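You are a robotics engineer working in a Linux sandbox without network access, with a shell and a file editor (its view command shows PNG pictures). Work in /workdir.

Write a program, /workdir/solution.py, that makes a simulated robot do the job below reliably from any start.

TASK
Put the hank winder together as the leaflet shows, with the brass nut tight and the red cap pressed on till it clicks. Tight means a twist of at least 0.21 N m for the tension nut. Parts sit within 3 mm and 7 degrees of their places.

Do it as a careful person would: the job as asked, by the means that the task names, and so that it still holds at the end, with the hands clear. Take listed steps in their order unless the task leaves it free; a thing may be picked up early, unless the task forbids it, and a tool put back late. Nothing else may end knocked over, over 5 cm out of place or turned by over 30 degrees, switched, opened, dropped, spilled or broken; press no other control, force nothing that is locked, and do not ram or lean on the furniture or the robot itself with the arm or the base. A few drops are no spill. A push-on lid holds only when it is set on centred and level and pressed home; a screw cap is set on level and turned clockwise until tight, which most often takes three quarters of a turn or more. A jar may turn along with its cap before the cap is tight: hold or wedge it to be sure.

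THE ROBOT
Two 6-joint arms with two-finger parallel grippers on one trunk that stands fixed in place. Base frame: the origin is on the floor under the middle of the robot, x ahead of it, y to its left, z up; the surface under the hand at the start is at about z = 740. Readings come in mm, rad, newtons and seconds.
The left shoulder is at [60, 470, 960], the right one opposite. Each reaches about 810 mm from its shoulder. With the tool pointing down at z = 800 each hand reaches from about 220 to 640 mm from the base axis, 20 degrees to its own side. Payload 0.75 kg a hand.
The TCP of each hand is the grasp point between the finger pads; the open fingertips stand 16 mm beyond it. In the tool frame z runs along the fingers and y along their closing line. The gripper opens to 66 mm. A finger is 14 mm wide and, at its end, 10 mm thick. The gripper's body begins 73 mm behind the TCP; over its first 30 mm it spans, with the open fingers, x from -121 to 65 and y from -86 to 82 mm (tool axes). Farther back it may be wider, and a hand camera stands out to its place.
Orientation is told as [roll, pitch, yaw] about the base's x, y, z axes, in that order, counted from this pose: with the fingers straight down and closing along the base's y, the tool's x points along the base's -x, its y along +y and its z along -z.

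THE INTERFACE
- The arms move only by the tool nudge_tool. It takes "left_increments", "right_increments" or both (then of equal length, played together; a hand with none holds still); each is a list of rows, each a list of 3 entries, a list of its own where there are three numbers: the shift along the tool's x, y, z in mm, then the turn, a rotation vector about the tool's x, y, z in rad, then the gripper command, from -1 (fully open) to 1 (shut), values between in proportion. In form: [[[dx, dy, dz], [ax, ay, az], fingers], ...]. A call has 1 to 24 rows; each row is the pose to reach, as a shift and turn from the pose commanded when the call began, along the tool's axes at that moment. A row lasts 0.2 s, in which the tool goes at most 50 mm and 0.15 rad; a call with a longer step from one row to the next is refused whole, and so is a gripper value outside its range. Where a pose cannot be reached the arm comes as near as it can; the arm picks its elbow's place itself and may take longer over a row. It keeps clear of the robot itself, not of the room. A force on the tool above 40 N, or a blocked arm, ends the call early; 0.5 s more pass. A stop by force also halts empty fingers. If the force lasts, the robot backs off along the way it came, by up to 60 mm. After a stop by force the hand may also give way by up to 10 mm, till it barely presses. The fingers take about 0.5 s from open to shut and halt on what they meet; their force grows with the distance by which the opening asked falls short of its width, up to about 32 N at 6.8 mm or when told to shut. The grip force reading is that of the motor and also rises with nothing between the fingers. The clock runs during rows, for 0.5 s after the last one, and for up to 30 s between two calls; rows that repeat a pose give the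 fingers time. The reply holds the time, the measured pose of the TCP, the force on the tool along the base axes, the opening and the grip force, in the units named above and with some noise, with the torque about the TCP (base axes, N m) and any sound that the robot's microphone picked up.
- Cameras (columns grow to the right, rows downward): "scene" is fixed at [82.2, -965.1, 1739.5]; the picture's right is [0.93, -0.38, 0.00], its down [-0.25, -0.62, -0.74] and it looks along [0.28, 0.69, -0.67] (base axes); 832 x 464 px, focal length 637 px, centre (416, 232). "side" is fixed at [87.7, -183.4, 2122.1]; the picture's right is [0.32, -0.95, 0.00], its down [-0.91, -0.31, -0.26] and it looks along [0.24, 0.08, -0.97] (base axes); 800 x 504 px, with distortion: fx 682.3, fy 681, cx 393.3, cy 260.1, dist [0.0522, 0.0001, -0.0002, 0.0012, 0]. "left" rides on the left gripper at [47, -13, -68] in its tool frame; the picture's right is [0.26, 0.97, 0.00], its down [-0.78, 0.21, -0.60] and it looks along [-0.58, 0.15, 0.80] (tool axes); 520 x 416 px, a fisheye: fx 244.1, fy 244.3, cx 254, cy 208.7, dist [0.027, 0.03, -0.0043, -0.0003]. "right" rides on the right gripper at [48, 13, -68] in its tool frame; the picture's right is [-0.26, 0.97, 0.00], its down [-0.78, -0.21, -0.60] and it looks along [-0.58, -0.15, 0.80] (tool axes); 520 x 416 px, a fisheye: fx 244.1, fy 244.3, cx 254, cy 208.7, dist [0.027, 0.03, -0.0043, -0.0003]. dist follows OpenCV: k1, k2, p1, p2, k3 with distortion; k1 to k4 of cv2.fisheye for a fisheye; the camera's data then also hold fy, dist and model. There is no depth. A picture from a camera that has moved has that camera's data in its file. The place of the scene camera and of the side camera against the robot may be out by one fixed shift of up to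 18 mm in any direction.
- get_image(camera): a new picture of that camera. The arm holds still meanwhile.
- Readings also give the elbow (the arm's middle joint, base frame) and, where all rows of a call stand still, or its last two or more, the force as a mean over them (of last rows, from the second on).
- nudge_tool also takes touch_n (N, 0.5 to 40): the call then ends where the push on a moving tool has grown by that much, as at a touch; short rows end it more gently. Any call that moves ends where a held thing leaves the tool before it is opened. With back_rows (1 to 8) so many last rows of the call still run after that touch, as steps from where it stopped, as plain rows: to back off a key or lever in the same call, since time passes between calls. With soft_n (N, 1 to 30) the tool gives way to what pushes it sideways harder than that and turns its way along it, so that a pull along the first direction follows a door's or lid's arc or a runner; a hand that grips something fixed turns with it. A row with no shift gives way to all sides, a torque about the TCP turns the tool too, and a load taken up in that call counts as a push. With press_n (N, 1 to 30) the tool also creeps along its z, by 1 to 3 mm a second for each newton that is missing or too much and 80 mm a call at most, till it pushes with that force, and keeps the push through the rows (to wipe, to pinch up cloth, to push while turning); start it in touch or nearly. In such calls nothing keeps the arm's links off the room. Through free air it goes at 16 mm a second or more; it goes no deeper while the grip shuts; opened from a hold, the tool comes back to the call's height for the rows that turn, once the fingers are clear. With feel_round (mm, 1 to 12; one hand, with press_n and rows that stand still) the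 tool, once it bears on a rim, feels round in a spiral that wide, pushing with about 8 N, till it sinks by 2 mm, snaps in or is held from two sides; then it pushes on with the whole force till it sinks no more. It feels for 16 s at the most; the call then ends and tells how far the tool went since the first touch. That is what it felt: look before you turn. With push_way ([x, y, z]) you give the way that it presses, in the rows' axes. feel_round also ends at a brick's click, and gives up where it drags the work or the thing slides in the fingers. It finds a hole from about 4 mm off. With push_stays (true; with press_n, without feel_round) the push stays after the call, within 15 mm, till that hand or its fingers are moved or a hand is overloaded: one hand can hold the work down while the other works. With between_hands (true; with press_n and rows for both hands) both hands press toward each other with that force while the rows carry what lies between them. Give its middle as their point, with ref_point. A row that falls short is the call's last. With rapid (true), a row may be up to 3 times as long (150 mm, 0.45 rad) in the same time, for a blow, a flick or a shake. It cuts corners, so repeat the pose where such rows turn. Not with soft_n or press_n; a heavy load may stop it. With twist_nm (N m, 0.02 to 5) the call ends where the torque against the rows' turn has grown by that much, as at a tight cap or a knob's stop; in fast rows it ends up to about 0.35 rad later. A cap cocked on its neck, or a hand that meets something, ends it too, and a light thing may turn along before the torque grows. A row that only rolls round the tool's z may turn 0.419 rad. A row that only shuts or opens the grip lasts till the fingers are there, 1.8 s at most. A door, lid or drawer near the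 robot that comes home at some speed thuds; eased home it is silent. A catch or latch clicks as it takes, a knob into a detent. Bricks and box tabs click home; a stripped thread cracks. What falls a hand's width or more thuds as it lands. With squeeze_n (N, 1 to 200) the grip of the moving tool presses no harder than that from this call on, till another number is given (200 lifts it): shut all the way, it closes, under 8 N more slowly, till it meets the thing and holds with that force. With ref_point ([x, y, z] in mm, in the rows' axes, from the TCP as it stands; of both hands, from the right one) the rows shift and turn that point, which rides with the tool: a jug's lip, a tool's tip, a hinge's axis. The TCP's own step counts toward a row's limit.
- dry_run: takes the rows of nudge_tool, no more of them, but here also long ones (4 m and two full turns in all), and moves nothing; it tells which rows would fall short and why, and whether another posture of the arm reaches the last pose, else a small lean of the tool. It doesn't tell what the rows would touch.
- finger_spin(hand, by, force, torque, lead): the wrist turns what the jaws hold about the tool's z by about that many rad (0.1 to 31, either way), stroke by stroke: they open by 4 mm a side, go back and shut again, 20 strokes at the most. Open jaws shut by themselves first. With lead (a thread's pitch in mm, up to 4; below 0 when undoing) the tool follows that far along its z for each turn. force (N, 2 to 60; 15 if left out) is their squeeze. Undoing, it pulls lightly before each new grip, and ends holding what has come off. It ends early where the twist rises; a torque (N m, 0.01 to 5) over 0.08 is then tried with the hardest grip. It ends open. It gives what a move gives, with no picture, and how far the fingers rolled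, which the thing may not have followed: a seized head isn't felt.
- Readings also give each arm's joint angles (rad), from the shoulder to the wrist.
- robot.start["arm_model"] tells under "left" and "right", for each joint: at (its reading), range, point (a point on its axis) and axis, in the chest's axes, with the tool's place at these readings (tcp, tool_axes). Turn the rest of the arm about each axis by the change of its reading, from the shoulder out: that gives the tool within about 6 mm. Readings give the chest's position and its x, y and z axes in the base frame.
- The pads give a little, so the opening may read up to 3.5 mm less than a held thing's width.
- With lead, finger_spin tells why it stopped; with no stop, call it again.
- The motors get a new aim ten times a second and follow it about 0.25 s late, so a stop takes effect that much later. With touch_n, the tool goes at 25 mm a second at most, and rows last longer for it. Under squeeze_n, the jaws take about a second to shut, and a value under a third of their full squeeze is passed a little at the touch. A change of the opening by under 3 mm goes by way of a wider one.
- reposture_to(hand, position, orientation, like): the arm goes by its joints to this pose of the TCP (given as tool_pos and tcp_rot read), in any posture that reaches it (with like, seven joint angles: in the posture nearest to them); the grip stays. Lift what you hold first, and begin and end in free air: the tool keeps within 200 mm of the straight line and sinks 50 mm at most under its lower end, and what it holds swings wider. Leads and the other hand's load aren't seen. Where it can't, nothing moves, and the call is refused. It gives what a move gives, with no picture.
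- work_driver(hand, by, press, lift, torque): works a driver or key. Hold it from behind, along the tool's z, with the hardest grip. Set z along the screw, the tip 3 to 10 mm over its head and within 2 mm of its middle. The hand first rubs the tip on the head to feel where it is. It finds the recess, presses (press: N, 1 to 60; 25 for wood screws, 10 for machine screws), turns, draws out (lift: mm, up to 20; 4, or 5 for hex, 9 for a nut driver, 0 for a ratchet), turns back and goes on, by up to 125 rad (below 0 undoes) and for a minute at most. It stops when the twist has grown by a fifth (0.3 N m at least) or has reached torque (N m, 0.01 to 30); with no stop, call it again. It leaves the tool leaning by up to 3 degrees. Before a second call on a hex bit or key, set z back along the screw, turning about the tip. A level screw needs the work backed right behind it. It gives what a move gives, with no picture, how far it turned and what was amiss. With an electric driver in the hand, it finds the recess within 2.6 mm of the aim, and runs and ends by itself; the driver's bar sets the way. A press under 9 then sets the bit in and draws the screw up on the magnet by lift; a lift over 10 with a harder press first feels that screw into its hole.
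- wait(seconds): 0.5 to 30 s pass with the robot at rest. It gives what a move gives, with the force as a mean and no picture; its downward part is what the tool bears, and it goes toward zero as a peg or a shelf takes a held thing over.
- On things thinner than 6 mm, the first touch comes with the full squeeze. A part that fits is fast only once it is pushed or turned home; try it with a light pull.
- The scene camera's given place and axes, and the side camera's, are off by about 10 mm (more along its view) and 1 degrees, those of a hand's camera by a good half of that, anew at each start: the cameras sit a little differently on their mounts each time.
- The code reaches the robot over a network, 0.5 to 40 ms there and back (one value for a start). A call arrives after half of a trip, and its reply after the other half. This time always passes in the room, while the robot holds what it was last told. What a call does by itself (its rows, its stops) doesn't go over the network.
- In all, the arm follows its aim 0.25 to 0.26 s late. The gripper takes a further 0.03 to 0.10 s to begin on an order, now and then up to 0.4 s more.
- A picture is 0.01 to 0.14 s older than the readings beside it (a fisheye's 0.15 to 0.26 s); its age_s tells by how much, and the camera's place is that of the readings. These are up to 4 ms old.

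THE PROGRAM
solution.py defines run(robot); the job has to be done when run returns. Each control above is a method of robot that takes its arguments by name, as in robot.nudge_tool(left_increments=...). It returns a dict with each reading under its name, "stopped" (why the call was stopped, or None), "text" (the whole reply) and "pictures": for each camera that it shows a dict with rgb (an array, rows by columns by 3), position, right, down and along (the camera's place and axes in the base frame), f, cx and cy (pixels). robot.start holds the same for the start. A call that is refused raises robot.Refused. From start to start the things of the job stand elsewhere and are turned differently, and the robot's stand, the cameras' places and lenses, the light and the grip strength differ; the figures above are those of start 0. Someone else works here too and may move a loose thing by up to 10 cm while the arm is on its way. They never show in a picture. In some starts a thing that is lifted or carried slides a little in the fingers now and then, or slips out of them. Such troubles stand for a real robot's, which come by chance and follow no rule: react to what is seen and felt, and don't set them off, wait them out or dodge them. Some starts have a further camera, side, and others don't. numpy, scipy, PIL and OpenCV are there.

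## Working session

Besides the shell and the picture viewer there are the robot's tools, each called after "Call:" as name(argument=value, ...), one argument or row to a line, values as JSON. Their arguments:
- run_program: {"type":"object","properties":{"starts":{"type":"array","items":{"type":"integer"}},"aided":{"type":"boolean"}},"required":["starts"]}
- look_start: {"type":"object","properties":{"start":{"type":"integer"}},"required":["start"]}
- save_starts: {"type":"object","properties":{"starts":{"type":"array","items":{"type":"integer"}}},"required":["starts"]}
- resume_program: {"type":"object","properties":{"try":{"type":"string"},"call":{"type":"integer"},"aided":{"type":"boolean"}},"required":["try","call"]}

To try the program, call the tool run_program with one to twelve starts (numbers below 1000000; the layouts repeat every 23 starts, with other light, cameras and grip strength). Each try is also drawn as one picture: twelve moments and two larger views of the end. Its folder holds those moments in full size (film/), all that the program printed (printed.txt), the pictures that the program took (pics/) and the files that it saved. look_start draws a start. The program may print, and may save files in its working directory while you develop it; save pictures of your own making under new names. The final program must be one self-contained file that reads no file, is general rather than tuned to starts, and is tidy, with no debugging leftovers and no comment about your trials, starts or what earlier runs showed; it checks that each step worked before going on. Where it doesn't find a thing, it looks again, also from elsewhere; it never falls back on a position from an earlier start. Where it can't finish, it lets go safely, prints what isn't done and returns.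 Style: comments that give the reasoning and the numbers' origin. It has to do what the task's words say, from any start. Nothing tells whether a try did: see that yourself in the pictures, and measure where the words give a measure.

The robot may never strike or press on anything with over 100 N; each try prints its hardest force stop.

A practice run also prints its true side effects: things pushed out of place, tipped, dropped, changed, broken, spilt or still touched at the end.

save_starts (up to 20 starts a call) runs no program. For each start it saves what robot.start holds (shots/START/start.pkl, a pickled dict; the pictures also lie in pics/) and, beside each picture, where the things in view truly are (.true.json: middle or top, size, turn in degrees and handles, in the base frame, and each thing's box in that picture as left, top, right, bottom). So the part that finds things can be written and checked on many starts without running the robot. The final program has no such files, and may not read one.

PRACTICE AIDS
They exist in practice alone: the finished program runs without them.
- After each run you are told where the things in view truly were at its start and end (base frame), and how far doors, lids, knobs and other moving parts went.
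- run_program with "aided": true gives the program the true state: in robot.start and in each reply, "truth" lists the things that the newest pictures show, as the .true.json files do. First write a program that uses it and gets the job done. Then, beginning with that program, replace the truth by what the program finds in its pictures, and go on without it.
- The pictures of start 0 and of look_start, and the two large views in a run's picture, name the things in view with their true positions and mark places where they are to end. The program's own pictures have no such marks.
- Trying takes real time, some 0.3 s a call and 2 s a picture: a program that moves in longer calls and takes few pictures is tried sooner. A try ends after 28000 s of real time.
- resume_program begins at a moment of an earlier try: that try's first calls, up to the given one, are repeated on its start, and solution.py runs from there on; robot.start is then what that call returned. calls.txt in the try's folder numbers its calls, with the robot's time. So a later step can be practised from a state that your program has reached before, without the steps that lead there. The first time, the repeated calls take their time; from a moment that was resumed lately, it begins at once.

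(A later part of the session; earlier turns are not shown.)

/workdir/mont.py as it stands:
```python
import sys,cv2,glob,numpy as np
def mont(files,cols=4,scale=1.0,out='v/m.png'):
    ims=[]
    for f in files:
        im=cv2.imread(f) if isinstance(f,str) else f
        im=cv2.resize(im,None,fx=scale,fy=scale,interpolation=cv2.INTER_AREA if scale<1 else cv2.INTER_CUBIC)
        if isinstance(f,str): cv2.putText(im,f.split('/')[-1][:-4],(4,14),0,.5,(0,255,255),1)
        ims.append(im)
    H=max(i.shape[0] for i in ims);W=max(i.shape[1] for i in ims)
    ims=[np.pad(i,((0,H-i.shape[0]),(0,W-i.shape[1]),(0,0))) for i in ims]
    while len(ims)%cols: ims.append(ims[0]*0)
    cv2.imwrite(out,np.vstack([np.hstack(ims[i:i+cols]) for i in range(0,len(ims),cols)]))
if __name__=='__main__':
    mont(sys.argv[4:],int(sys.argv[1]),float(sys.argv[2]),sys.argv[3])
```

Call:
run_program(
  starts=[4003,4004,4007,4008,4012,4013,4014,4017,4018,4019,4020,4022],
  aided=false,
)

```text
start 4003: the program ran to its end; ended at 1372 s after 838 calls; force stops 0; side effects: none; picture: runs/035_start4003/film.png
truly, at the start (base frame, mm): cork drag washer middle [361.0, -80.0, 753.0], turned -160.0 degrees; feed spool middle [623.0, 67.0, 766.0], turned -97.0 degrees; tension cone middle [639.0, 195.0, 748.0], turned -98.0 degrees; line guide middle [560.0, -30.0, 782.0], turned -90.0 degrees; arm bush middle [302.0, 236.0, 753.0], turned -85.0 degrees; winding arm middle [460.0, 135.0, 765.0], turned -90.0 degrees; hank peg middle [535.0, 277.0, 773.0], turned 41.0 degrees; hank peg middle [577.0, -112.0, 773.0], turned -103.0 degrees; tension nut middle [345.0, 183.0, 758.0], turned -153.0 degrees; spindle cap middle [532.0, 42.0, 758.0], turned -47.0 degrees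; winder parts board middle [470.0, 95.0, 752.0], turned -90.0 degrees; winder base middle [460.0, -265.0, 787.0], turned -90.0 degrees
truly, at the end (base frame, mm): cork drag washer middle [460.0, -150.0, 760.0], turned -171.0 degrees; feed spool middle [460.0, -150.0, 786.0], turned -72.0 degrees; tension cone middle [460.0, -150.0, 814.0], turned -110.0 degrees; line guide middle [460.0, -213.0, 787.0], turned -91.0 degrees; arm bush middle [460.0, -331.0, 768.0], turned -106.0 degrees; winding arm middle [460.0, -330.0, 790.0], turned -89.0 degrees; hank peg middle [461.0, -396.0, 816.0], turned -24.0 degrees; hank peg middle [458.0, -265.0, 816.0], turned -127.0 degrees; tension nut middle [460.0, -150.0, 831.0], turned 144.0 degrees; spindle cap middle [460.0, -330.0, 808.0], turned -116.0 degrees; yellow beaded hook middle [377.0, -558.0, 756.0], turned -82.0 degrees; blue beaded hook middle [462.0, -576.0, 756.0], turned -96.0 degrees; yellow rig braid middle [390.0, -663.0, 750.0]; winder base middle [460.0, -265.0, 787.0], turned -90.0 degrees; blue rig braid middle [470.0, -678.0, 750.0]; rig parts board middle [470.0, -675.0, 747.0], turned -90.0 degrees
The winder is put together.

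start 4004: the program ran to its end; ended at 1344 s after 820 calls; force stops 0; side effects: none; picture: runs/035_start4004/film.png
truly, at the start (base frame, mm): cork drag washer middle [344.0, -1.0, 754.0], turned -108.0 degrees; feed spool middle [572.0, 161.0, 769.0], turned 95.0 degrees; tension cone middle [611.0, -104.0, 748.0], turned 69.0 degrees; line guide middle [576.0, -24.0, 782.0], turned -92.0 degrees; arm bush middle [358.0, 130.0, 763.0], turned -2.0 degrees; winding arm middle [480.0, 143.0, 765.0], turned -92.0 degrees; hank peg middle [531.0, 49.0, 782.0], turned -140.0 degrees; hank peg middle [390.0, 286.0, 773.0], turned 73.0 degrees; tension nut middle [418.0, 55.0, 758.0], turned -78.0 degrees; spindle cap middle [497.0, -48.0, 758.0], turned -54.0 degrees; winder parts board middle [489.0, 103.0, 752.0], turned -92.0 degrees; winder base middle [460.0, -265.0, 787.0], turned -90.0 degrees
truly, at the end (base frame, mm): cork drag washer middle [460.0, -149.0, 760.0], turned -150.0 degrees; feed spool middle [460.0, -150.0, 786.0], turned 31.0 degrees; tension cone middle [460.0, -150.0, 814.0], turned -21.0 degrees; line guide middle [460.0, -213.0, 787.0], turned -90.0 degrees; arm bush middle [460.0, -330.0, 768.0], turned -43.0 degrees; winding arm middle [460.0, -330.0, 790.0], turned -90.0 degrees; hank peg middle [460.0, -265.0, 816.0], turned 166.0 degrees; hank peg middle [460.0, -395.0, 816.0], turned 2.0 degrees; tension nut middle [460.0, -150.0, 831.0], turned -97.0 degrees; spindle cap middle [460.0, -330.0, 808.0], turned -48.0 degrees; yellow beaded hook middle [377.0, -558.0, 756.0], turned -82.0 degrees; blue beaded hook middle [462.0, -576.0, 756.0], turned -96.0 degrees; yellow rig braid middle [390.0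, -663.0, 750.0]; winder base middle [460.0, -265.0, 787.0], turned -90.0 degrees; blue rig braid middle [470.0, -678.0, 750.0]; rig parts board middle [470.0, -675.0, 747.0], turned -90.0 degrees
The winding arm: it is not between the fingers.
The winder is put together.

start 4007: the program ran to its end; ended at 1331 s after 812 calls; force stops 0; side effects: none; picture: runs/035_start4007/film.png
truly, at the start (base frame, mm): cork drag washer middle [307.0, 87.0, 746.0], turned 119.0 degrees; feed spool middle [530.0, -12.0, 769.0], turned 110.0 degrees; tension cone middle [411.0, 199.0, 748.0], turned 39.0 degrees; line guide middle [560.0, -130.0, 782.0], turned -90.0 degrees; arm bush middle [299.0, -119.0, 753.0], turned -84.0 degrees; winding arm middle [460.0, 35.0, 765.0], turned -90.0 degrees; hank peg middle [352.0, -72.0, 782.0], turned 6.0 degrees; hank peg middle [620.0, 86.0, 773.0], turned 80.0 degrees; tension nut middle [480.0, -97.0, 758.0], turned -139.0 degrees; spindle cap middle [405.0, -196.0, 751.0], turned -179.0 degrees; winder parts board middle [470.0, -5.0, 752.0], turned -90.0 degrees; winder base middle [460.0, -365.0, 787.0], turned -90.0 degrees
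truly, at the end (base frame, mm): cork drag washer middle [459.0, -250.0, 760.0], turned 98.0 degrees; feed spool middle [460.0, -250.0, 786.0], turned -139.0 degrees; tension cone middle [460.0, -250.0, 814.0], turned -165.0 degrees; line guide middle [460.0, -313.0, 787.0], turned -90.0 degrees; arm bush middle [460.0, -430.0, 768.0], turned 26.0 degrees; winding arm middle [460.0, -430.0, 790.0], turned 91.0 degrees; hank peg middle [460.0, -495.0, 816.0], turned -44.0 degrees; hank peg middle [459.0, -365.0, 816.0], turned 16.0 degrees; tension nut middle [460.0, -250.0, 831.0], turned -172.0 degrees; spindle cap middle [460.0, -430.0, 808.0], turned 26.0 degrees; yellow beaded hook middle [377.0, -658.0, 756.0], turned -82.0 degrees; winder base middle [460.0, -365.0, 787.0], turned -90.0 degrees; blue beaded hook middle [463.0, -675.0, 756.0], turned -96.0 degrees; yellow rig braid middle [391.0, -763.0, 750.0]; red beaded hook middle [559.0, -662.0, 756.0], turned -76.0 degrees
The winding arm: the fingers closed to 30.0 mm, not to its 28 mm.
The winder is put together.

start 4008: the program ran to its end; ended at 710 s after 290 calls; force stops 0; side effects: none; picture: runs/035_start4008/film.png
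truly, at the start (base frame, mm): cork drag washer middle [547.0, -62.0, 755.0], turned -98.0 degrees; feed spool middle [686.0, 106.0, 765.0], turned -2.0 degrees; tension cone middle [361.0, 275.0, 748.0], turned -154.0 degrees; line guide middle [610.0, -30.0, 782.0], turned -90.0 degrees; arm bush middle [546.0, 45.0, 763.0], turned -45.0 degrees; winding arm middle [523.0, 125.0, 757.0], turned -169.0 degrees; hank peg middle [579.0, 198.0, 782.0], turned 67.0 degrees; hank peg middle [471.0, 202.0, 782.0], turned 86.0 degrees; tension nut middle [459.0, 55.0, 758.0], turned 154.0 degrees; spindle cap middle [390.0, -90.0, 751.0], turned -3.0 degrees; winder parts board middle [520.0, 95.0, 752.0], turned -90.0 degrees; winder base middle [510.0, -265.0, 787.0], turned -90.0 degrees
truly, at the end (base frame, mm): cork drag washer middle [510.0, -150.0, 760.0], turned -96.0 degrees; feed spool middle [764.0, 133.0, 760.0], turned -8.0 degrees; tension cone middle [361.0, 275.0, 748.0], turned -154.0 degrees; line guide middle [610.0, -30.0, 782.0], turned -90.0 degrees; arm bush middle [546.0, 45.0, 763.0], turned -45.0 degrees; winding arm middle [523.0, 125.0, 757.0], turned -169.0 degrees; hank peg middle [579.0, 198.0, 782.0], turned 67.0 degrees; hank peg middle [471.0, 202.0, 782.0], turned 86.0 degrees; tension nut middle [459.0, 55.0, 758.0], turned 154.0 degrees; spindle cap middle [390.0, -90.0, 751.0], turned -3.0 degrees; yellow beaded hook middle [427.0, -558.0, 756.0], turned -82.0 degrees; blue beaded hook middle [512.0, -576.0, 756.0], turned -96.0 degrees; yellow rig braid middle [440.0, -663.0, 750.0]; winder base middle [510.0, -265.0, 787.0], turned -90.0 degrees; blue rig braid middle [520.0, -678.0, 750.0]; yellow lead weight middle [446.0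, -747.0, 757.0], turned -104.0 degrees
The spool: not where it was: spool.
The spool: no way to take hold of it at [759. 135. 760.].
The spool: no way to take hold of it at [759. 135. 760.].
The spool: no way to take hold of it at [759. 135. 760.].
The spool: no way to take hold of it at [758. 136. 760.].
The spool: no way to take hold of it at [758. 136. 760.].
The spool: no way to take hold of it at [758. 135. 760.].
The spool: no way to take hold of it at [759. 135. 760.].
The spool: no way to take hold of it at [759. 135. 760.].
The spool: no way to take hold of it at [758. 135. 760.].
The spool: no way to take hold of it at [758. 136. 760.].
The spool: no way to take hold of it at [759. 136. 760.].
Not done: the spool could not be put on. Not on the winder: spool, cone, nut, line guide, bush, winding arm, red cap, peg, peg.

start 4012: the program ran to its end; ended at 1240 s after 781 calls; force stops 0; side effects: none; picture: runs/035_start4012/film.png
truly, at the start (base frame, mm): cork drag washer middle [368.0, 143.0, 755.0], turned -90.0 degrees; feed spool middle [554.0, 113.0, 768.0], turned 104.0 degrees; tension cone middle [504.0, 20.0, 757.0], turned -20.0 degrees; line guide middle [492.0, -92.0, 782.0], turned -91.0 degrees; arm bush middle [388.0, 65.0, 763.0], turned 154.0 degrees; winding arm middle [555.0, -139.0, 754.0], turned -83.0 degrees; hank peg middle [453.0, 42.0, 782.0], turned -35.0 degrees; hank peg middle [306.0, -32.0, 782.0], turned -142.0 degrees; tension nut middle [361.0, 7.0, 758.0], turned 141.0 degrees; spindle cap middle [565.0, 238.0, 749.0], turned -117.0 degrees; winder parts board middle [405.0, 35.0, 752.0], turned -91.0 degrees; winder base middle [410.0, -315.0, 787.0], turned -90.0 degrees
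truly, at the end (base frame, mm): cork drag washer middle [410.0, -200.0, 760.0], turned 162.0 degrees; feed spool middle [410.0, -200.0, 786.0], turned -3.0 degrees; tension cone middle [410.0, -200.0, 814.0], turned -173.0 degrees; line guide middle [410.0, -263.0, 787.0], turned -90.0 degrees; arm bush middle [410.0, -380.0, 768.0], turned -105.0 degrees; winding arm middle [410.0, -380.0, 790.0], turned -89.0 degrees; hank peg middle [410.0, -445.0, 816.0], turned -102.0 degrees; hank peg middle [409.0, -315.0, 816.0], turned -135.0 degrees; tension nut middle [410.0, -200.0, 831.0], turned -23.0 degrees; spindle cap middle [410.0, -380.0, 808.0], turned 147.0 degrees; yellow beaded hook middle [327.0, -608.0, 756.0], turned -82.0 degrees; blue beaded hook middle [412.0, -626.0, 756.0], turned -96.0 degrees; winder base middle [410.0, -315.0, 787.0], turned -90.0 degrees; yellow rig braid middle [340.0, -713.0, 750.0]; red beaded hook middle [509.0, -612.0, 756.0], turned -76.0 degrees; blue rig braid middle [420.0, -728.0, 750.0]
The winding arm: the fingers closed to 30.2 mm, not to its 28 mm.
The winder is put together.

start 4013: the program ran to its end; ended at 1108 s after 697 calls; force stops 0; side effects: none; picture: runs/035_start4013/film.png
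truly, at the start (base frame, mm): cork drag washer middle [492.0, -115.0, 755.0], turned 152.0 degrees; feed spool middle [446.0, 137.0, 769.0], turned -131.0 degrees; tension cone middle [349.0, 93.0, 757.0], turned 103.0 degrees; line guide middle [560.0, -130.0, 782.0], turned -90.0 degrees; arm bush middle [339.0, 197.0, 754.0], turned -7.0 degrees; winding arm middle [483.0, -7.0, 765.0], turned -146.0 degrees; hank peg middle [552.0, -220.0, 773.0], turned 143.0 degrees; hank peg middle [616.0, 169.0, 773.0], turned 162.0 degrees; tension nut middle [319.0, -176.0, 751.0], turned -175.0 degrees; spindle cap middle [640.0, -153.0, 749.0], turned 53.0 degrees; winder parts board middle [470.0, -5.0, 752.0], turned -90.0 degrees; winder base middle [460.0, -365.0, 787.0], turned -90.0 degrees
truly, at the end (base frame, mm): cork drag washer middle [460.0, -250.0, 760.0], turned -158.0 degrees; feed spool middle [460.0, -250.0, 786.0], turned 145.0 degrees; tension cone middle [460.0, -250.0, 814.0], turned 161.0 degrees; line guide middle [460.0, -313.0, 787.0], turned -91.0 degrees; arm bush middle [460.0, -430.0, 768.0], turned -72.0 degrees; winding arm middle [460.0, -429.0, 790.0], turned -91.0 degrees; hank peg middle [461.0, -364.0, 816.0], turned 139.0 degrees; hank peg middle [460.0, -494.0, 816.0], turned 95.0 degrees; tension nut middle [460.0, -250.0, 831.0], turned 145.0 degrees; spindle cap middle [460.0, -430.0, 808.0], turned -72.0 degrees; yellow beaded hook middle [377.0, -658.0, 756.0], turned -82.0 degrees; winder base middle [460.0, -365.0, 787.0], turned -90.0 degrees; blue beaded hook middle [462.0, -676.0, 756.0], turned -96.0 degrees; yellow rig braid middle [390.0, -763.0, 750.0]; red beaded hook middle [559.0, -662.0, 756.0], turned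 -76.0 degrees
The winder is put together.

start 4014: the program ran to its end; ended at 1243 s after 770 calls; force stops 0; side effects: none; picture: runs/035_start4014/film.png
truly, at the start (base frame, mm): cork drag washer middle [423.0, -17.0, 755.0], turned -105.0 degrees; feed spool middle [615.0, 253.0, 769.0], turned -25.0 degrees; tension cone middle [559.0, -121.0, 748.0], turned 15.0 degrees; line guide middle [585.0, -28.0, 782.0], turned -87.0 degrees; arm bush middle [585.0, 79.0, 763.0], turned -153.0 degrees; winding arm middle [303.0, -27.0, 748.0], turned -91.0 degrees; hank peg middle [387.0, 241.0, 782.0], turned -166.0 degrees; hank peg middle [497.0, -11.0, 782.0], turned -79.0 degrees; tension nut middle [415.0, 80.0, 758.0], turned 103.0 degrees; spindle cap middle [311.0, 227.0, 749.0], turned -61.0 degrees; winder base middle [460.0, -265.0, 787.0], turned -90.0 degrees; winder parts board middle [490.0, 93.0, 752.0], turned -87.0 degrees
truly, at the end (base frame, mm): cork drag washer middle [460.0, -150.0, 760.0], turned 105.0 degrees; feed spool middle [460.0, -150.0, 786.0], turned 7.0 degrees; tension cone middle [460.0, -150.0, 814.0], turned 11.0 degrees; line guide middle [460.0, -213.0, 787.0], turned -90.0 degrees; arm bush middle [460.0, -330.0, 768.0], turned 141.0 degrees; winding arm middle [460.0, -330.0, 790.0], turned -89.0 degrees; hank peg middle [459.0, -265.0, 816.0], turned 166.0 degrees; hank peg middle [461.0, -394.0, 816.0], turned -161.0 degrees; tension nut middle [460.0, -150.0, 831.0], turned 38.0 degrees; spindle cap middle [460.0, -330.0, 808.0], turned -111.0 degrees; yellow beaded hook middle [377.0, -558.0, 756.0], turned -82.0 degrees; blue beaded hook middle [462.0, -576.0, 756.0], turned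 -96.0 degrees; yellow rig braid middle [390.0, -663.0, 750.0]; winder base middle [460.0, -265.0, 787.0], turned -90.0 degrees; blue rig braid middle [470.0, -678.0, 750.0]; rig parts board middle [470.0, -675.0, 747.0], turned -90.0 degrees
The winder is put together.

start 4017: the program ran to its end; ended at 1292 s after 783 calls; force stops 0; side effects: none; picture: runs/035_start4017/film.png
truly, at the start (base frame, mm): cork drag washer middle [502.0, -153.0, 746.0], turned -49.0 degrees; feed spool middle [566.0, 204.0, 760.0], turned 40.0 degrees; tension cone middle [345.0, 198.0, 757.0], turned 99.0 degrees; line guide middle [483.0, -76.0, 782.0], turned -90.0 degrees; arm bush middle [341.0, -53.0, 763.0], turned 6.0 degrees; winding arm middle [432.0, 113.0, 761.0], turned 71.0 degrees; hank peg middle [338.0, 111.0, 782.0], turned -92.0 degrees; hank peg middle [285.0, -111.0, 782.0], turned -166.0 degrees; tension nut middle [619.0, -112.0, 749.0], turned 48.0 degrees; spindle cap middle [510.0, 50.0, 758.0], turned 169.0 degrees; winder parts board middle [392.0, 48.0, 752.0], turned -90.0 degrees; winder base middle [410.0, -315.0, 787.0], turned -90.0 degrees
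truly, at the end (base frame, mm): cork drag washer middle [409.0, -200.0, 760.0], turned -81.0 degrees; feed spool middle [409.0, -200.0, 786.0], turned -59.0 degrees; tension cone middle [409.0, -200.0, 814.0], turned 127.0 degrees; line guide middle [409.0, -263.0, 787.0], turned -90.0 degrees; arm bush middle [409.0, -380.0, 768.0], turned -28.0 degrees; winding arm middle [410.0, -380.0, 790.0], turned -89.0 degrees; hank peg middle [411.0, -445.0, 816.0], turned -73.0 degrees; hank peg middle [408.0, -315.0, 816.0], turned 171.0 degrees; tension nut middle [409.0, -200.0, 831.0], turned 64.0 degrees; spindle cap middle [410.0, -380.0, 808.0], turned 102.0 degrees; yellow beaded hook middle [327.0, -608.0, 756.0], turned -82.0 degrees; blue beaded hook middle [413.0, -626.0, 756.0], turned -96.0 degrees; winder base middle [409.0, -315.0, 787.0], turned -90.0 degrees; yellow rig braid middle [341.0, -713.0, 750.0]; red beaded hook middle [509.0, -612.0, 756.0], turned -76.0 degrees; blue rig braid middle [421.0, -728.0, 750.0]
The winding arm: not where it was: winding arm.
The winding arm: it is not between the fingers.
The peg: the fingers are held up.
The winder is put together.

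start 4018: the program ran to its end; ended at 1406 s after 812 calls; force stops 0; side effects: none; picture: runs/035_start4018/film.png
truly, at the start (base frame, mm): cork drag washer middle [391.0, -135.0, 754.0], turned 39.0 degrees; feed spool middle [629.0, 194.0, 769.0], turned 134.0 degrees; tension cone middle [349.0, 205.0, 748.0], turned -85.0 degrees; line guide middle [616.0, -91.0, 782.0], turned -91.0 degrees; arm bush middle [399.0, 69.0, 763.0], turned -55.0 degrees; winding arm middle [575.0, -3.0, 757.0], turned -86.0 degrees; hank peg middle [402.0, 247.0, 773.0], turned 58.0 degrees; hank peg middle [342.0, 5.0, 773.0], turned -34.0 degrees; tension nut middle [651.0, -133.0, 758.0], turned -173.0 degrees; spindle cap middle [487.0, 201.0, 758.0], turned -59.0 degrees; winder parts board middle [529.0, 36.0, 752.0], turned -91.0 degrees; winder base middle [510.0, -315.0, 787.0], turned -90.0 degrees
truly, at the end (base frame, mm): cork drag washer middle [509.0, -200.0, 760.0], turned -24.0 degrees; feed spool middle [509.0, -200.0, 786.0], turned -139.0 degrees; tension cone middle [509.0, -200.0, 814.0], turned -76.0 degrees; line guide middle [509.0, -263.0, 787.0], turned 90.0 degrees; arm bush middle [510.0, -380.0, 768.0], turned 55.0 degrees; winding arm middle [510.0, -380.0, 790.0], turned -90.0 degrees; hank peg middle [510.0, -315.0, 816.0], turned 75.0 degrees; hank peg middle [510.0, -445.0, 816.0], turned -80.0 degrees; tension nut middle [509.0, -200.0, 831.0], turned -138.0 degrees; spindle cap middle [510.0, -380.0, 808.0], turned -108.0 degrees; yellow beaded hook middle [427.0, -608.0, 756.0], turned -82.0 degrees; blue beaded hook middle [512.0, -626.0, 756.0], turned -96.0 degrees; winder base middle [510.0, -315.0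, 787.0], turned -90.0 degrees; yellow rig braid middle [440.0, -713.0, 750.0]; blue rig braid middle [520.0, -728.0, 750.0]
The winder is put together.

start 4019: the program ran to its end; ended at 1388 s after 842 calls; force stops 0; side effects: none; picture: runs/035_start4019/film.png
truly, at the start (base frame, mm): cork drag washer middle [517.0, -48.0, 746.0], turned -131.0 degrees; feed spool middle [530.0, 329.0, 766.0], turned -116.0 degrees; tension cone middle [474.0, 59.0, 757.0], turned 95.0 degrees; line guide middle [510.0, 20.0, 782.0], turned -90.0 degrees; arm bush middle [636.0, 252.0, 754.0], turned 146.0 degrees; winding arm middle [426.0, 275.0, 761.0], turned -98.0 degrees; hank peg middle [363.0, 266.0, 782.0], turned 4.0 degrees; hank peg middle [274.0, 159.0, 773.0], turned 55.0 degrees; tension nut middle [313.0, 306.0, 758.0], turned -163.0 degrees; spindle cap middle [379.0, 66.0, 758.0], turned -93.0 degrees; winder base middle [410.0, -215.0, 787.0], turned -90.0 degrees; winder parts board middle [420.0, 145.0, 752.0], turned -90.0 degrees; winder leaflet middle [742.0, -30.0, 873.0], turned -93.0 degrees
truly, at the end (base frame, mm): cork drag washer middle [409.0, -100.0, 760.0], turned -143.0 degrees; feed spool middle [408.0, -100.0, 786.0], turned 31.0 degrees; tension cone middle [408.0, -100.0, 814.0], turned 0.0 degrees; line guide middle [409.0, -163.0, 787.0], turned -90.0 degrees; arm bush middle [409.0, -280.0, 768.0], turned 86.0 degrees; winding arm middle [409.0, -280.0, 790.0], turned 91.0 degrees; hank peg middle [411.0, -345.0, 816.0], turned -104.0 degrees; hank peg middle [409.0, -215.0, 816.0], turned 46.0 degrees; tension nut middle [409.0, -100.0, 831.0], turned 148.0 degrees; spindle cap middle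 [410.0, -280.0, 808.0], turned -89.0 degrees; yellow beaded hook middle [327.0, -508.0, 756.0], turned -82.0 degrees; blue beaded hook middle [412.0, -526.0, 756.0], turned -96.0 degrees; yellow rig braid middle [340.0, -613.0, 750.0]; blue rig braid middle [420.0, -628.0, 750.0]; rig parts board middle [420.0, -625.0, 747.0], turned -90.0 degrees; red beaded hook middle [509.0, -512.0, 756.0], turned -76.0 degrees
The winder is put together.

start 4020: the program ran to its end; ended at 1377 s after 830 calls; force stops 0; side effects: none; picture: runs/035_start4020/film.png
truly, at the start (base frame, mm): cork drag washer middle [395.0, 67.0, 755.0], turned -71.0 degrees; feed spool middle [337.0, 204.0, 769.0], turned 116.0 degrees; tension cone middle [378.0, -49.0, 757.0], turned 25.0 degrees; line guide middle [560.0, -30.0, 782.0], turned -90.0 degrees; arm bush middle [502.0, 29.0, 763.0], turned 80.0 degrees; winding arm middle [374.0, 288.0, 748.0], turned 1.0 degrees; hank peg middle [497.0, 67.0, 782.0], turned -2.0 degrees; hank peg middle [617.0, 206.0, 773.0], turned -16.0 degrees; tension nut middle [492.0, 250.0, 758.0], turned 99.0 degrees; spindle cap middle [602.0, 144.0, 758.0], turned 68.0 degrees; winder parts board middle [470.0, 95.0, 752.0], turned -90.0 degrees; winder base middle [460.0, -265.0, 787.0], turned -90.0 degrees
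truly, at the end (base frame, mm): cork drag washer middle [459.0, -150.0, 760.0], turned -99.0 degrees; feed spool middle [459.0, -150.0, 786.0], turned 140.0 degrees; tension cone middle [459.0, -150.0, 814.0], turned -54.0 degrees; line guide middle [460.0, -213.0, 787.0], turned -90.0 degrees; arm bush middle [460.0, -330.0, 768.0], turned 14.0 degrees; winding arm middle [460.0, -330.0, 790.0], turned 90.0 degrees; hank peg middle [461.0, -395.0, 816.0], turned -74.0 degrees; hank peg middle [460.0, -265.0, 816.0], turned -75.0 degrees; tension nut middle [460.0, -150.0, 831.0], turned 41.0 degrees; spindle cap middle [460.0, -330.0, 808.0], turned -1.0 degrees; yellow beaded hook middle [377.0, -558.0, 756.0], turned -82.0 degrees; blue beaded hook middle [462.0, -576.0, 756.0], turned -96.0 degrees; yellow rig braid middle [390.0, -663.0, 750.0]; winder base middle [460.0, -265.0, 787.0], turned -90.0 degrees; blue rig braid middle [470.0, -678.0, 750.0]; rig parts board middle [470.0, -675.0, 747.0], turned -90.0 degrees
The winder is put together.

start 4022: the program ran to its end; ended at 1685 s after 996 calls; force stops 0; side effects: none; picture: runs/035_start4022/film.png
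truly, at the start (base frame, mm): cork drag washer middle [306.0, 146.0, 746.0], turned -57.0 degrees; feed spool middle [410.0, 281.0, 766.0], turned 170.0 degrees; tension cone middle [544.0, 21.0, 757.0], turned -136.0 degrees; line guide middle [560.0, -30.0, 782.0], turned -90.0 degrees; arm bush middle [426.0, 186.0, 763.0], turned -94.0 degrees; winding arm middle [624.0, 255.0, 756.0], turned -170.0 degrees; hank peg middle [462.0, 80.0, 782.0], turned 81.0 degrees; hank peg middle [639.0, 185.0, 773.0], turned -71.0 degrees; tension nut middle [311.0, 246.0, 749.0], turned 40.0 degrees; spindle cap middle [608.0, 47.0, 758.0], turned 30.0 degrees; winder parts board middle [470.0, 95.0, 752.0], turned -90.0 degrees; winder base middle [460.0, -265.0, 787.0], turned -90.0 degrees
truly, at the end (base frame, mm): cork drag washer middle [460.0, -150.0, 760.0], turned -105.0 degrees; feed spool middle [460.0, -150.0, 786.0], turned 122.0 degrees; tension cone middle [460.0, -151.0, 814.0], turned -3.0 degrees; line guide middle [459.0, -213.0, 787.0], turned 90.0 degrees; arm bush middle [459.0, -330.0, 768.0], turned -159.0 degrees; winding arm middle [460.0, -330.0, 790.0], turned 90.0 degrees; hank peg middle [459.0, -395.0, 816.0], turned 145.0 degrees; hank peg middle [460.0, -265.0, 816.0], turned -147.0 degrees; tension nut middle [460.0, -150.0, 831.0], turned -31.0 degrees; spindle cap middle [460.0, -330.0, 808.0], turned -40.0 degrees; yellow beaded hook middle [377.0, -558.0, 756.0], turned -82.0 degrees; blue beaded hook middle [462.0, -576.0, 756.0], turned -96.0 degrees; yellow rig braid middle [390.0, -663.0, 750.0]; winder base middle [460.0, -265.0, 787.0], turned -90.0 degrees; rig parts board middle [470.0, -675.0, 747.0], turned -90.0 degrees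; red beaded hook middle [559.0, -562.0, 756.0], turned -76.0 degrees
The spool: it is not between the fingers.
The spool: not where it was: peg.
The cone: not where it was: red cap.
The winder is put together.
```

```bash
cd /workdir; ls runs/035_start4008/pics/*.png | sed 's/.*\///; s/.png//' | sort -n | sed -n 22,36p | tr '\n' ' '; sed -n 85,180p src/a_geometry.py; grep -n "FINGER_BULK\|FINGER_LOOK\|BITE\b\|TIPS\b" src/a_geometry.py src/c_parts.py | head; sed -n '/^WASHER/,/^PEG/p' src/c_parts.py | cut -c1-130
```

```text
099_left 103_left 111_right 124_right 149_right 154_right 160_left 163_left 168_left 174_right 177_right 182_left 187_left 194_right 200_left 

def axis_of(T):
    return T[..., :3, 2]


def rotate(T, vectors):
    return vectors @ np.swapaxes(T[..., :3, :3], -1, -2)


def apply(T, points):
    """Points (n, 3) carried by one pose or by many; one point (3,) by one pose."""
    return rotate(T, points) + (place_of(T) if T.ndim == 2 else place_of(T)[..., None, :])


def grid(*ranges):
    """All combinations of the given values, one to a row."""
    return np.stack(np.meshgrid(*ranges, indexing="ij"), -1).reshape(-1, len(ranges)).astype(float)


def block(low, high, gap):
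    """Points all over a box."""
    points = grid(*(np.linspace(a, b, int(np.ceil((b - a) / gap)) + 1) for a, b in zip(low, high)))
    return points[((points == low) | (points == high)).any(1)]


# ------------------------------------------------------------------------------------------------ kinematics
# Link lengths and ranges as robot.start["arm_model"] lists them: waist, shoulder, elbow and a spherical wrist.

SHOULDER = {"left": np.array([60.0, 470.0, 960.0]), "right": np.array([60.0, -470.0, 960.0])}
JOINT_AXES = (Z, Y, Y, Z, Y, Z)
UPPER_ARM, FOREARM, WRIST_TO_TCP = np.array([59.55, 0, 300.0]), 300.0, 199.8
LINKS = (0 * Z, UPPER_ARM, FOREARM * Z, 0 * Z, 0 * Z, WRIST_TO_TCP * Z)
# The ranges less a margin; the elbow and the wrist's pitch also keep away from their stretched (singular) poses.
JOINT_MIN = np.array([-2.9, -1.7, 0.60, -2.9, 0.20, -2.9])
JOINT_MAX = np.array([2.9, 1.19, 2.90, 2.9, 2.10, 2.9])
STRETCHED = 0.82  # below this elbow angle the joints' friction alone reads as up to 40 N along the arm
STRAIGHTEST = 0.54  # the elbow is never told to go beyond this, whatever pose is asked for
POINTING_DOWN = about(Y, np.pi)


def chain(side, q):
    """The frames of the six joints and, last, of the tool."""
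    frames = [at(SHOULDER[side])]
    for j, (axis, link) in enumerate(zip(JOINT_AXES, LINKS)):
        frames.append(frames[-1] @ about(axis, q[..., j]) @ at(link))
    return frames


def forward(side, q):
    return chain(side, q)[-1]


def inverse(side, T, least_elbow=0.0):
    """Joint angles for tool pose(s), elbow up. The tool falls short of a pose that takes a straighter elbow."""
    wrist = place_of(T) - WRIST_TO_TCP * axis_of(T) - SHOULDER[side]
    upper, lean = norm(UPPER_ARM), np.arctan2(UPPER_ARM[0], UPPER_ARM[2])
    bend = np.arccos(np.clip((dot(wrist, wrist) - upper ** 2 - FOREARM ** 2) / (2 * upper * FOREARM), -1, 1))
    bend = np.maximum(bend, least_elbow - lean)
    waist = np.arctan2(wrist[..., 1], wrist[..., 0])
    shoulder = (np.arctan2(norm(wrist[..., :2]), wrist[..., 2]) - lean
                - np.arctan2(FOREARM * np.sin(bend), upper + FOREARM * np.cos(bend)))
    M = about(Y, -shoulder - bend - lean) @ about(Z, -waist) @ T
    return np.stack([waist, shoulder, bend + lean, np.arctan2(M[..., 1, 2], M[..., 0, 2]),
                     np.arccos(np.clip(M[..., 2, 2], -1, 1)), np.arctan2(M[..., 2, 1], -M[..., 2, 0])], -1)


def room_to_limits(q):
    """How far the joint nearest to its limit is from it; below 0 the pose is not to be used."""
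    return np.minimum(q - JOINT_MIN, JOINT_MAX - q).min(-1)


def read_pose(reading, side):
    turn = Rotation.from_euler("xyz", reading[side + "_tcp_rot"]).as_rotvec()
    return pose(turn, reading[side + "_tool_pos"]) @ POINTING_DOWN


# ------------------------------------------------------------------------------------------------ the gripper
# In tool axes. In the other hand's pictures a finger is a thin wedge that widens toward the rail, but its end takes up
# the 14 x 10 mm of the robot's description.

OPEN = 66.0
TIPS = 16 * Z
BITE = 11.5 * Z  # on the pads, just behind their tips; this point is put on a part's axis
#                        z, x from, x to, y from, y to (y counts outward from half the opening)
FINGER_LOOK = np.array([[-73, -24, 24, 8, 30], [-55, -29, 29, 6.5, 27], [-45, -26, 28, 6, 26], [-25, -17, 21, 4, 20],
                        [15.5, -1.5, 9, 0, 2]])
FINGER_BULK = np.vstack([FINGER_LOOK[:-1], [-2, -8, 14, 0, 10], [16, -7, 7, 0, 10]])


def finger(sections, side, width, step):
    """Rings of eight points round one finger, step apart from the rail to the tip."""
    z = np.linspace(sections[0, 0], sections[-1, 0], int(np.ptp(sections[:, 0]) / step) + 1)
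    x0, x1, y0, y1 = (np.interp(z, sections[:, 0], column)[:, None] for column in sections[:, 1:].T)
    u, v = np.array([[0, 0.5, 1, 1, 1, 0.5, 0, 0], [0, 0, 0, 0.5, 1, 1, 1, 0.5]])
    return np.stack([x0 + u * (x1 - x0), side * (width / 2 + y0 + v * (y1 - y0)), z[:, None] + 0 * u], -1)
src/a_geometry.py:167:TIPS = 16 * Z
src/a_geometry.py:168:BITE = 11.5 * Z  # on the pads, just behind their tips; this point is put on a part's axis
src/a_geometry.py:170:FINGER_LOOK = np.array([[-73, -24, 24, 8, 30], [-55, -29, 29, 6.5, 27], [-45, -26, 28, 6, 26], [-25, -17, 21, 4, 20],
src/a_geometry.py:172:FINGER_BULK = np.vstack([FINGER_LOOK[:-1], [-2, -8, 14, 0, 10], [16, -7, 7, 0, 10]])
WASHER = Shape("cork washer", 12, [CORK], True).turned((BORE, 0), (21, 0), (21, 12), (BORE, 12))
SPOOL = Shape("spool", 40, [YARN, BLACK], True).turned((BORE, 0), (27.8, 0), (27.8, 3), (27.2, 3), (27.2, 37),
                                                       (27.8, 37), (27.8, 40), (BORE, 40), band=3)
CONE = Shape("cone", 16, [PALE], False).turned((BORE, 0), (18, 0), (18, 9), (10, 16), (BORE, 16))
NUT = Shape("nut", 19, [BRASS], False).turned((BORE, 0), (7.6, 0), (7.6, 6), (15.8, 6), (15.8, 18.7), (BORE, 18.7))
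GUIDE = Shape("line guide", 52, [BRASS], False).boxed(18, 12, 52).ringed(59, 6)
BUSH = Shape("bush", 28, [PALE], True, mirror=True).turned((BORE, 0), (13, 0), (13, 28), (BORE, 28))
# The winding arm shows its three holes only until the cap and the pegs are on; then it is a plain bar.
ARM, BAR = (Shape("winding arm", 16, [BLUE], True).boxed(160, 28, 16) for _ in range(2))
CAP = Shape("red cap", 19, [RED], False).turned((BORE, 0), (10.8, 0), (10.8, 15.3), (7.7, 18.8), (0, 18.8))
PEG = Shape("peg", 67, [BROWN], False).turned((0, 0), (4.6, 0), (4.6, 14.3), (7.8, 14.3), (7.8, 55), (10.3, 57.6),
```

```bash
cd /workdir && F=$(ls runs/035_start4008/pics/*.png | awk -F/ '{print $NF}' | sort -n | sed -n '27,32p' | sed 's#^#runs/035_start4008/pics/#'); L=$(ls runs/035_start4008/film/* | sort | sed -n '1p;$p'); python mont.py 4 0.7 v/m.png $F $L
```

```text
(no output)
```

View /workdir/v/m.png

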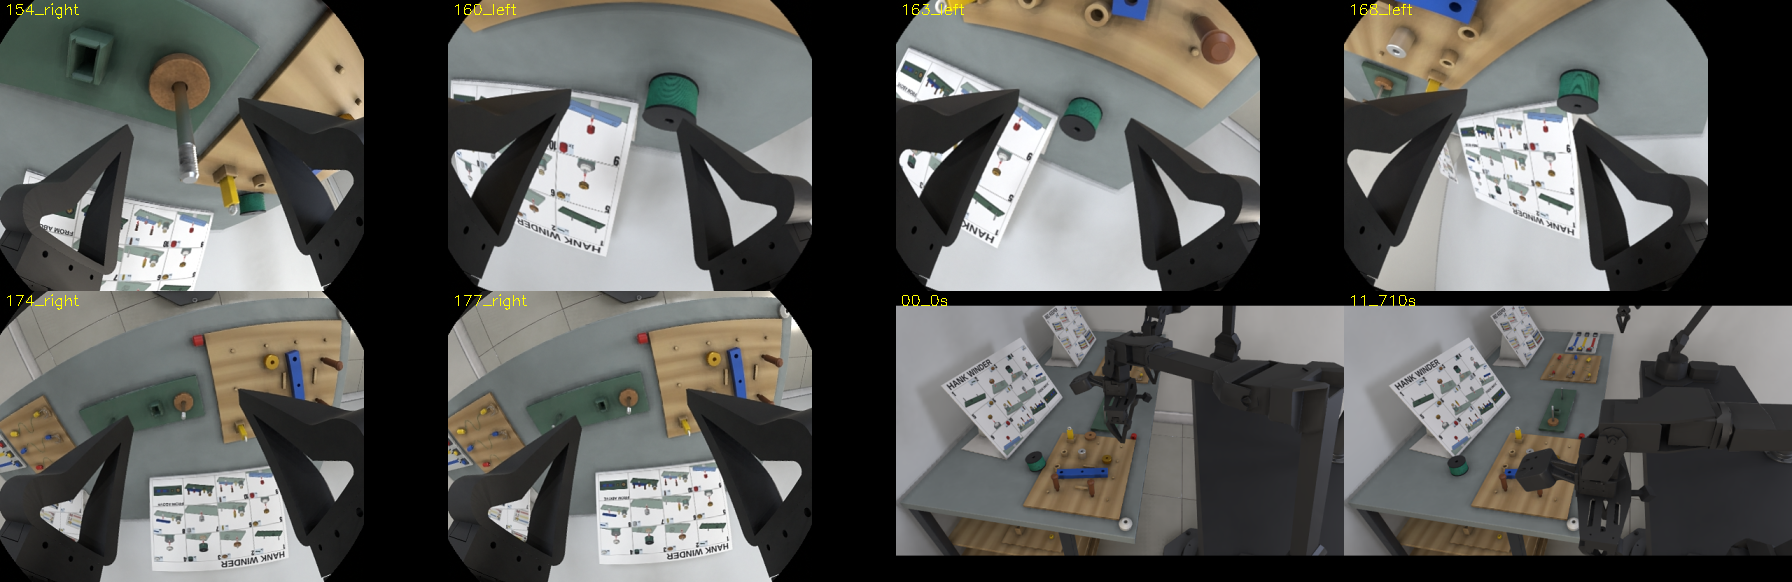

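```bash
cd /workdir && cmp solution.py bak/solution_035.py && echo same && wc -l solution.py && ls && ls runs | tail -8 && wc -l src/*
```

```text
same
2392 solution.py
__pycache__
bak
build.py
calv.py
cmp.py
colstat.py
crop.py
dbg.py
dev.py
e.sh
e60.py
e61.py
e62.py
ed.py
exp1.py
exp2.py
exp3.py
exp4.py
exp5.py
exp6.py
exp7.py
exp_common.py
fr.py
ident1.py
ident2.py
ident3.py
ih.py
kin.py
lay.py
lib.py
mc.py
mem.log
mem.sh
mont.py
off.py
pics
reg.py
reg2.py
reg3.py
resume.py
runs
s.sh
say.txt
shots
solution.py
src
st.py
st2.py
start0
t.py
t10.py
t11.py
t12.py
t13.py
t14.py
t15.py
t16.py
t17.py
t18.py
t19.py
t2.py
t20.py
t21.py
t22.py
t23.py
t24.py
t25.py
t26.py
t27.py
t28.py
t3.py
t30.py
t31.py
t32.py
t33.py
t34.py
t35.py
t36.py
t37.py
t38.py
t4.py
t40.py
t41.py
t42.py
t43.py
t44.py
t45.py
t46.py
t47.py
t48.py
t49.py
t5.py
t50.py
t51.py
t52.py
t53.py
t54.py
t55.py
t56.py
t57.py
t58.py
t6.py
t60.py
t61.py
t62.py
t63.py
t64.py
t65.py
t7.py
t8.py
t9.py
tab.py
tr.sh
trace.txt
v
vis.py
035_start4012
035_start4013
035_start4014
035_start4017
035_start4018
035_start4019
035_start4020
035_start4022
   180 src/a_geometry.py
   325 src/b_camera.py
   325 src/c_parts.py
   229 src/d_hand.py
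   293 src/e_room.py
   258 src/f_plan.py
   214 src/g_worker.py
   554 src/h_task.py
  2378 total
```

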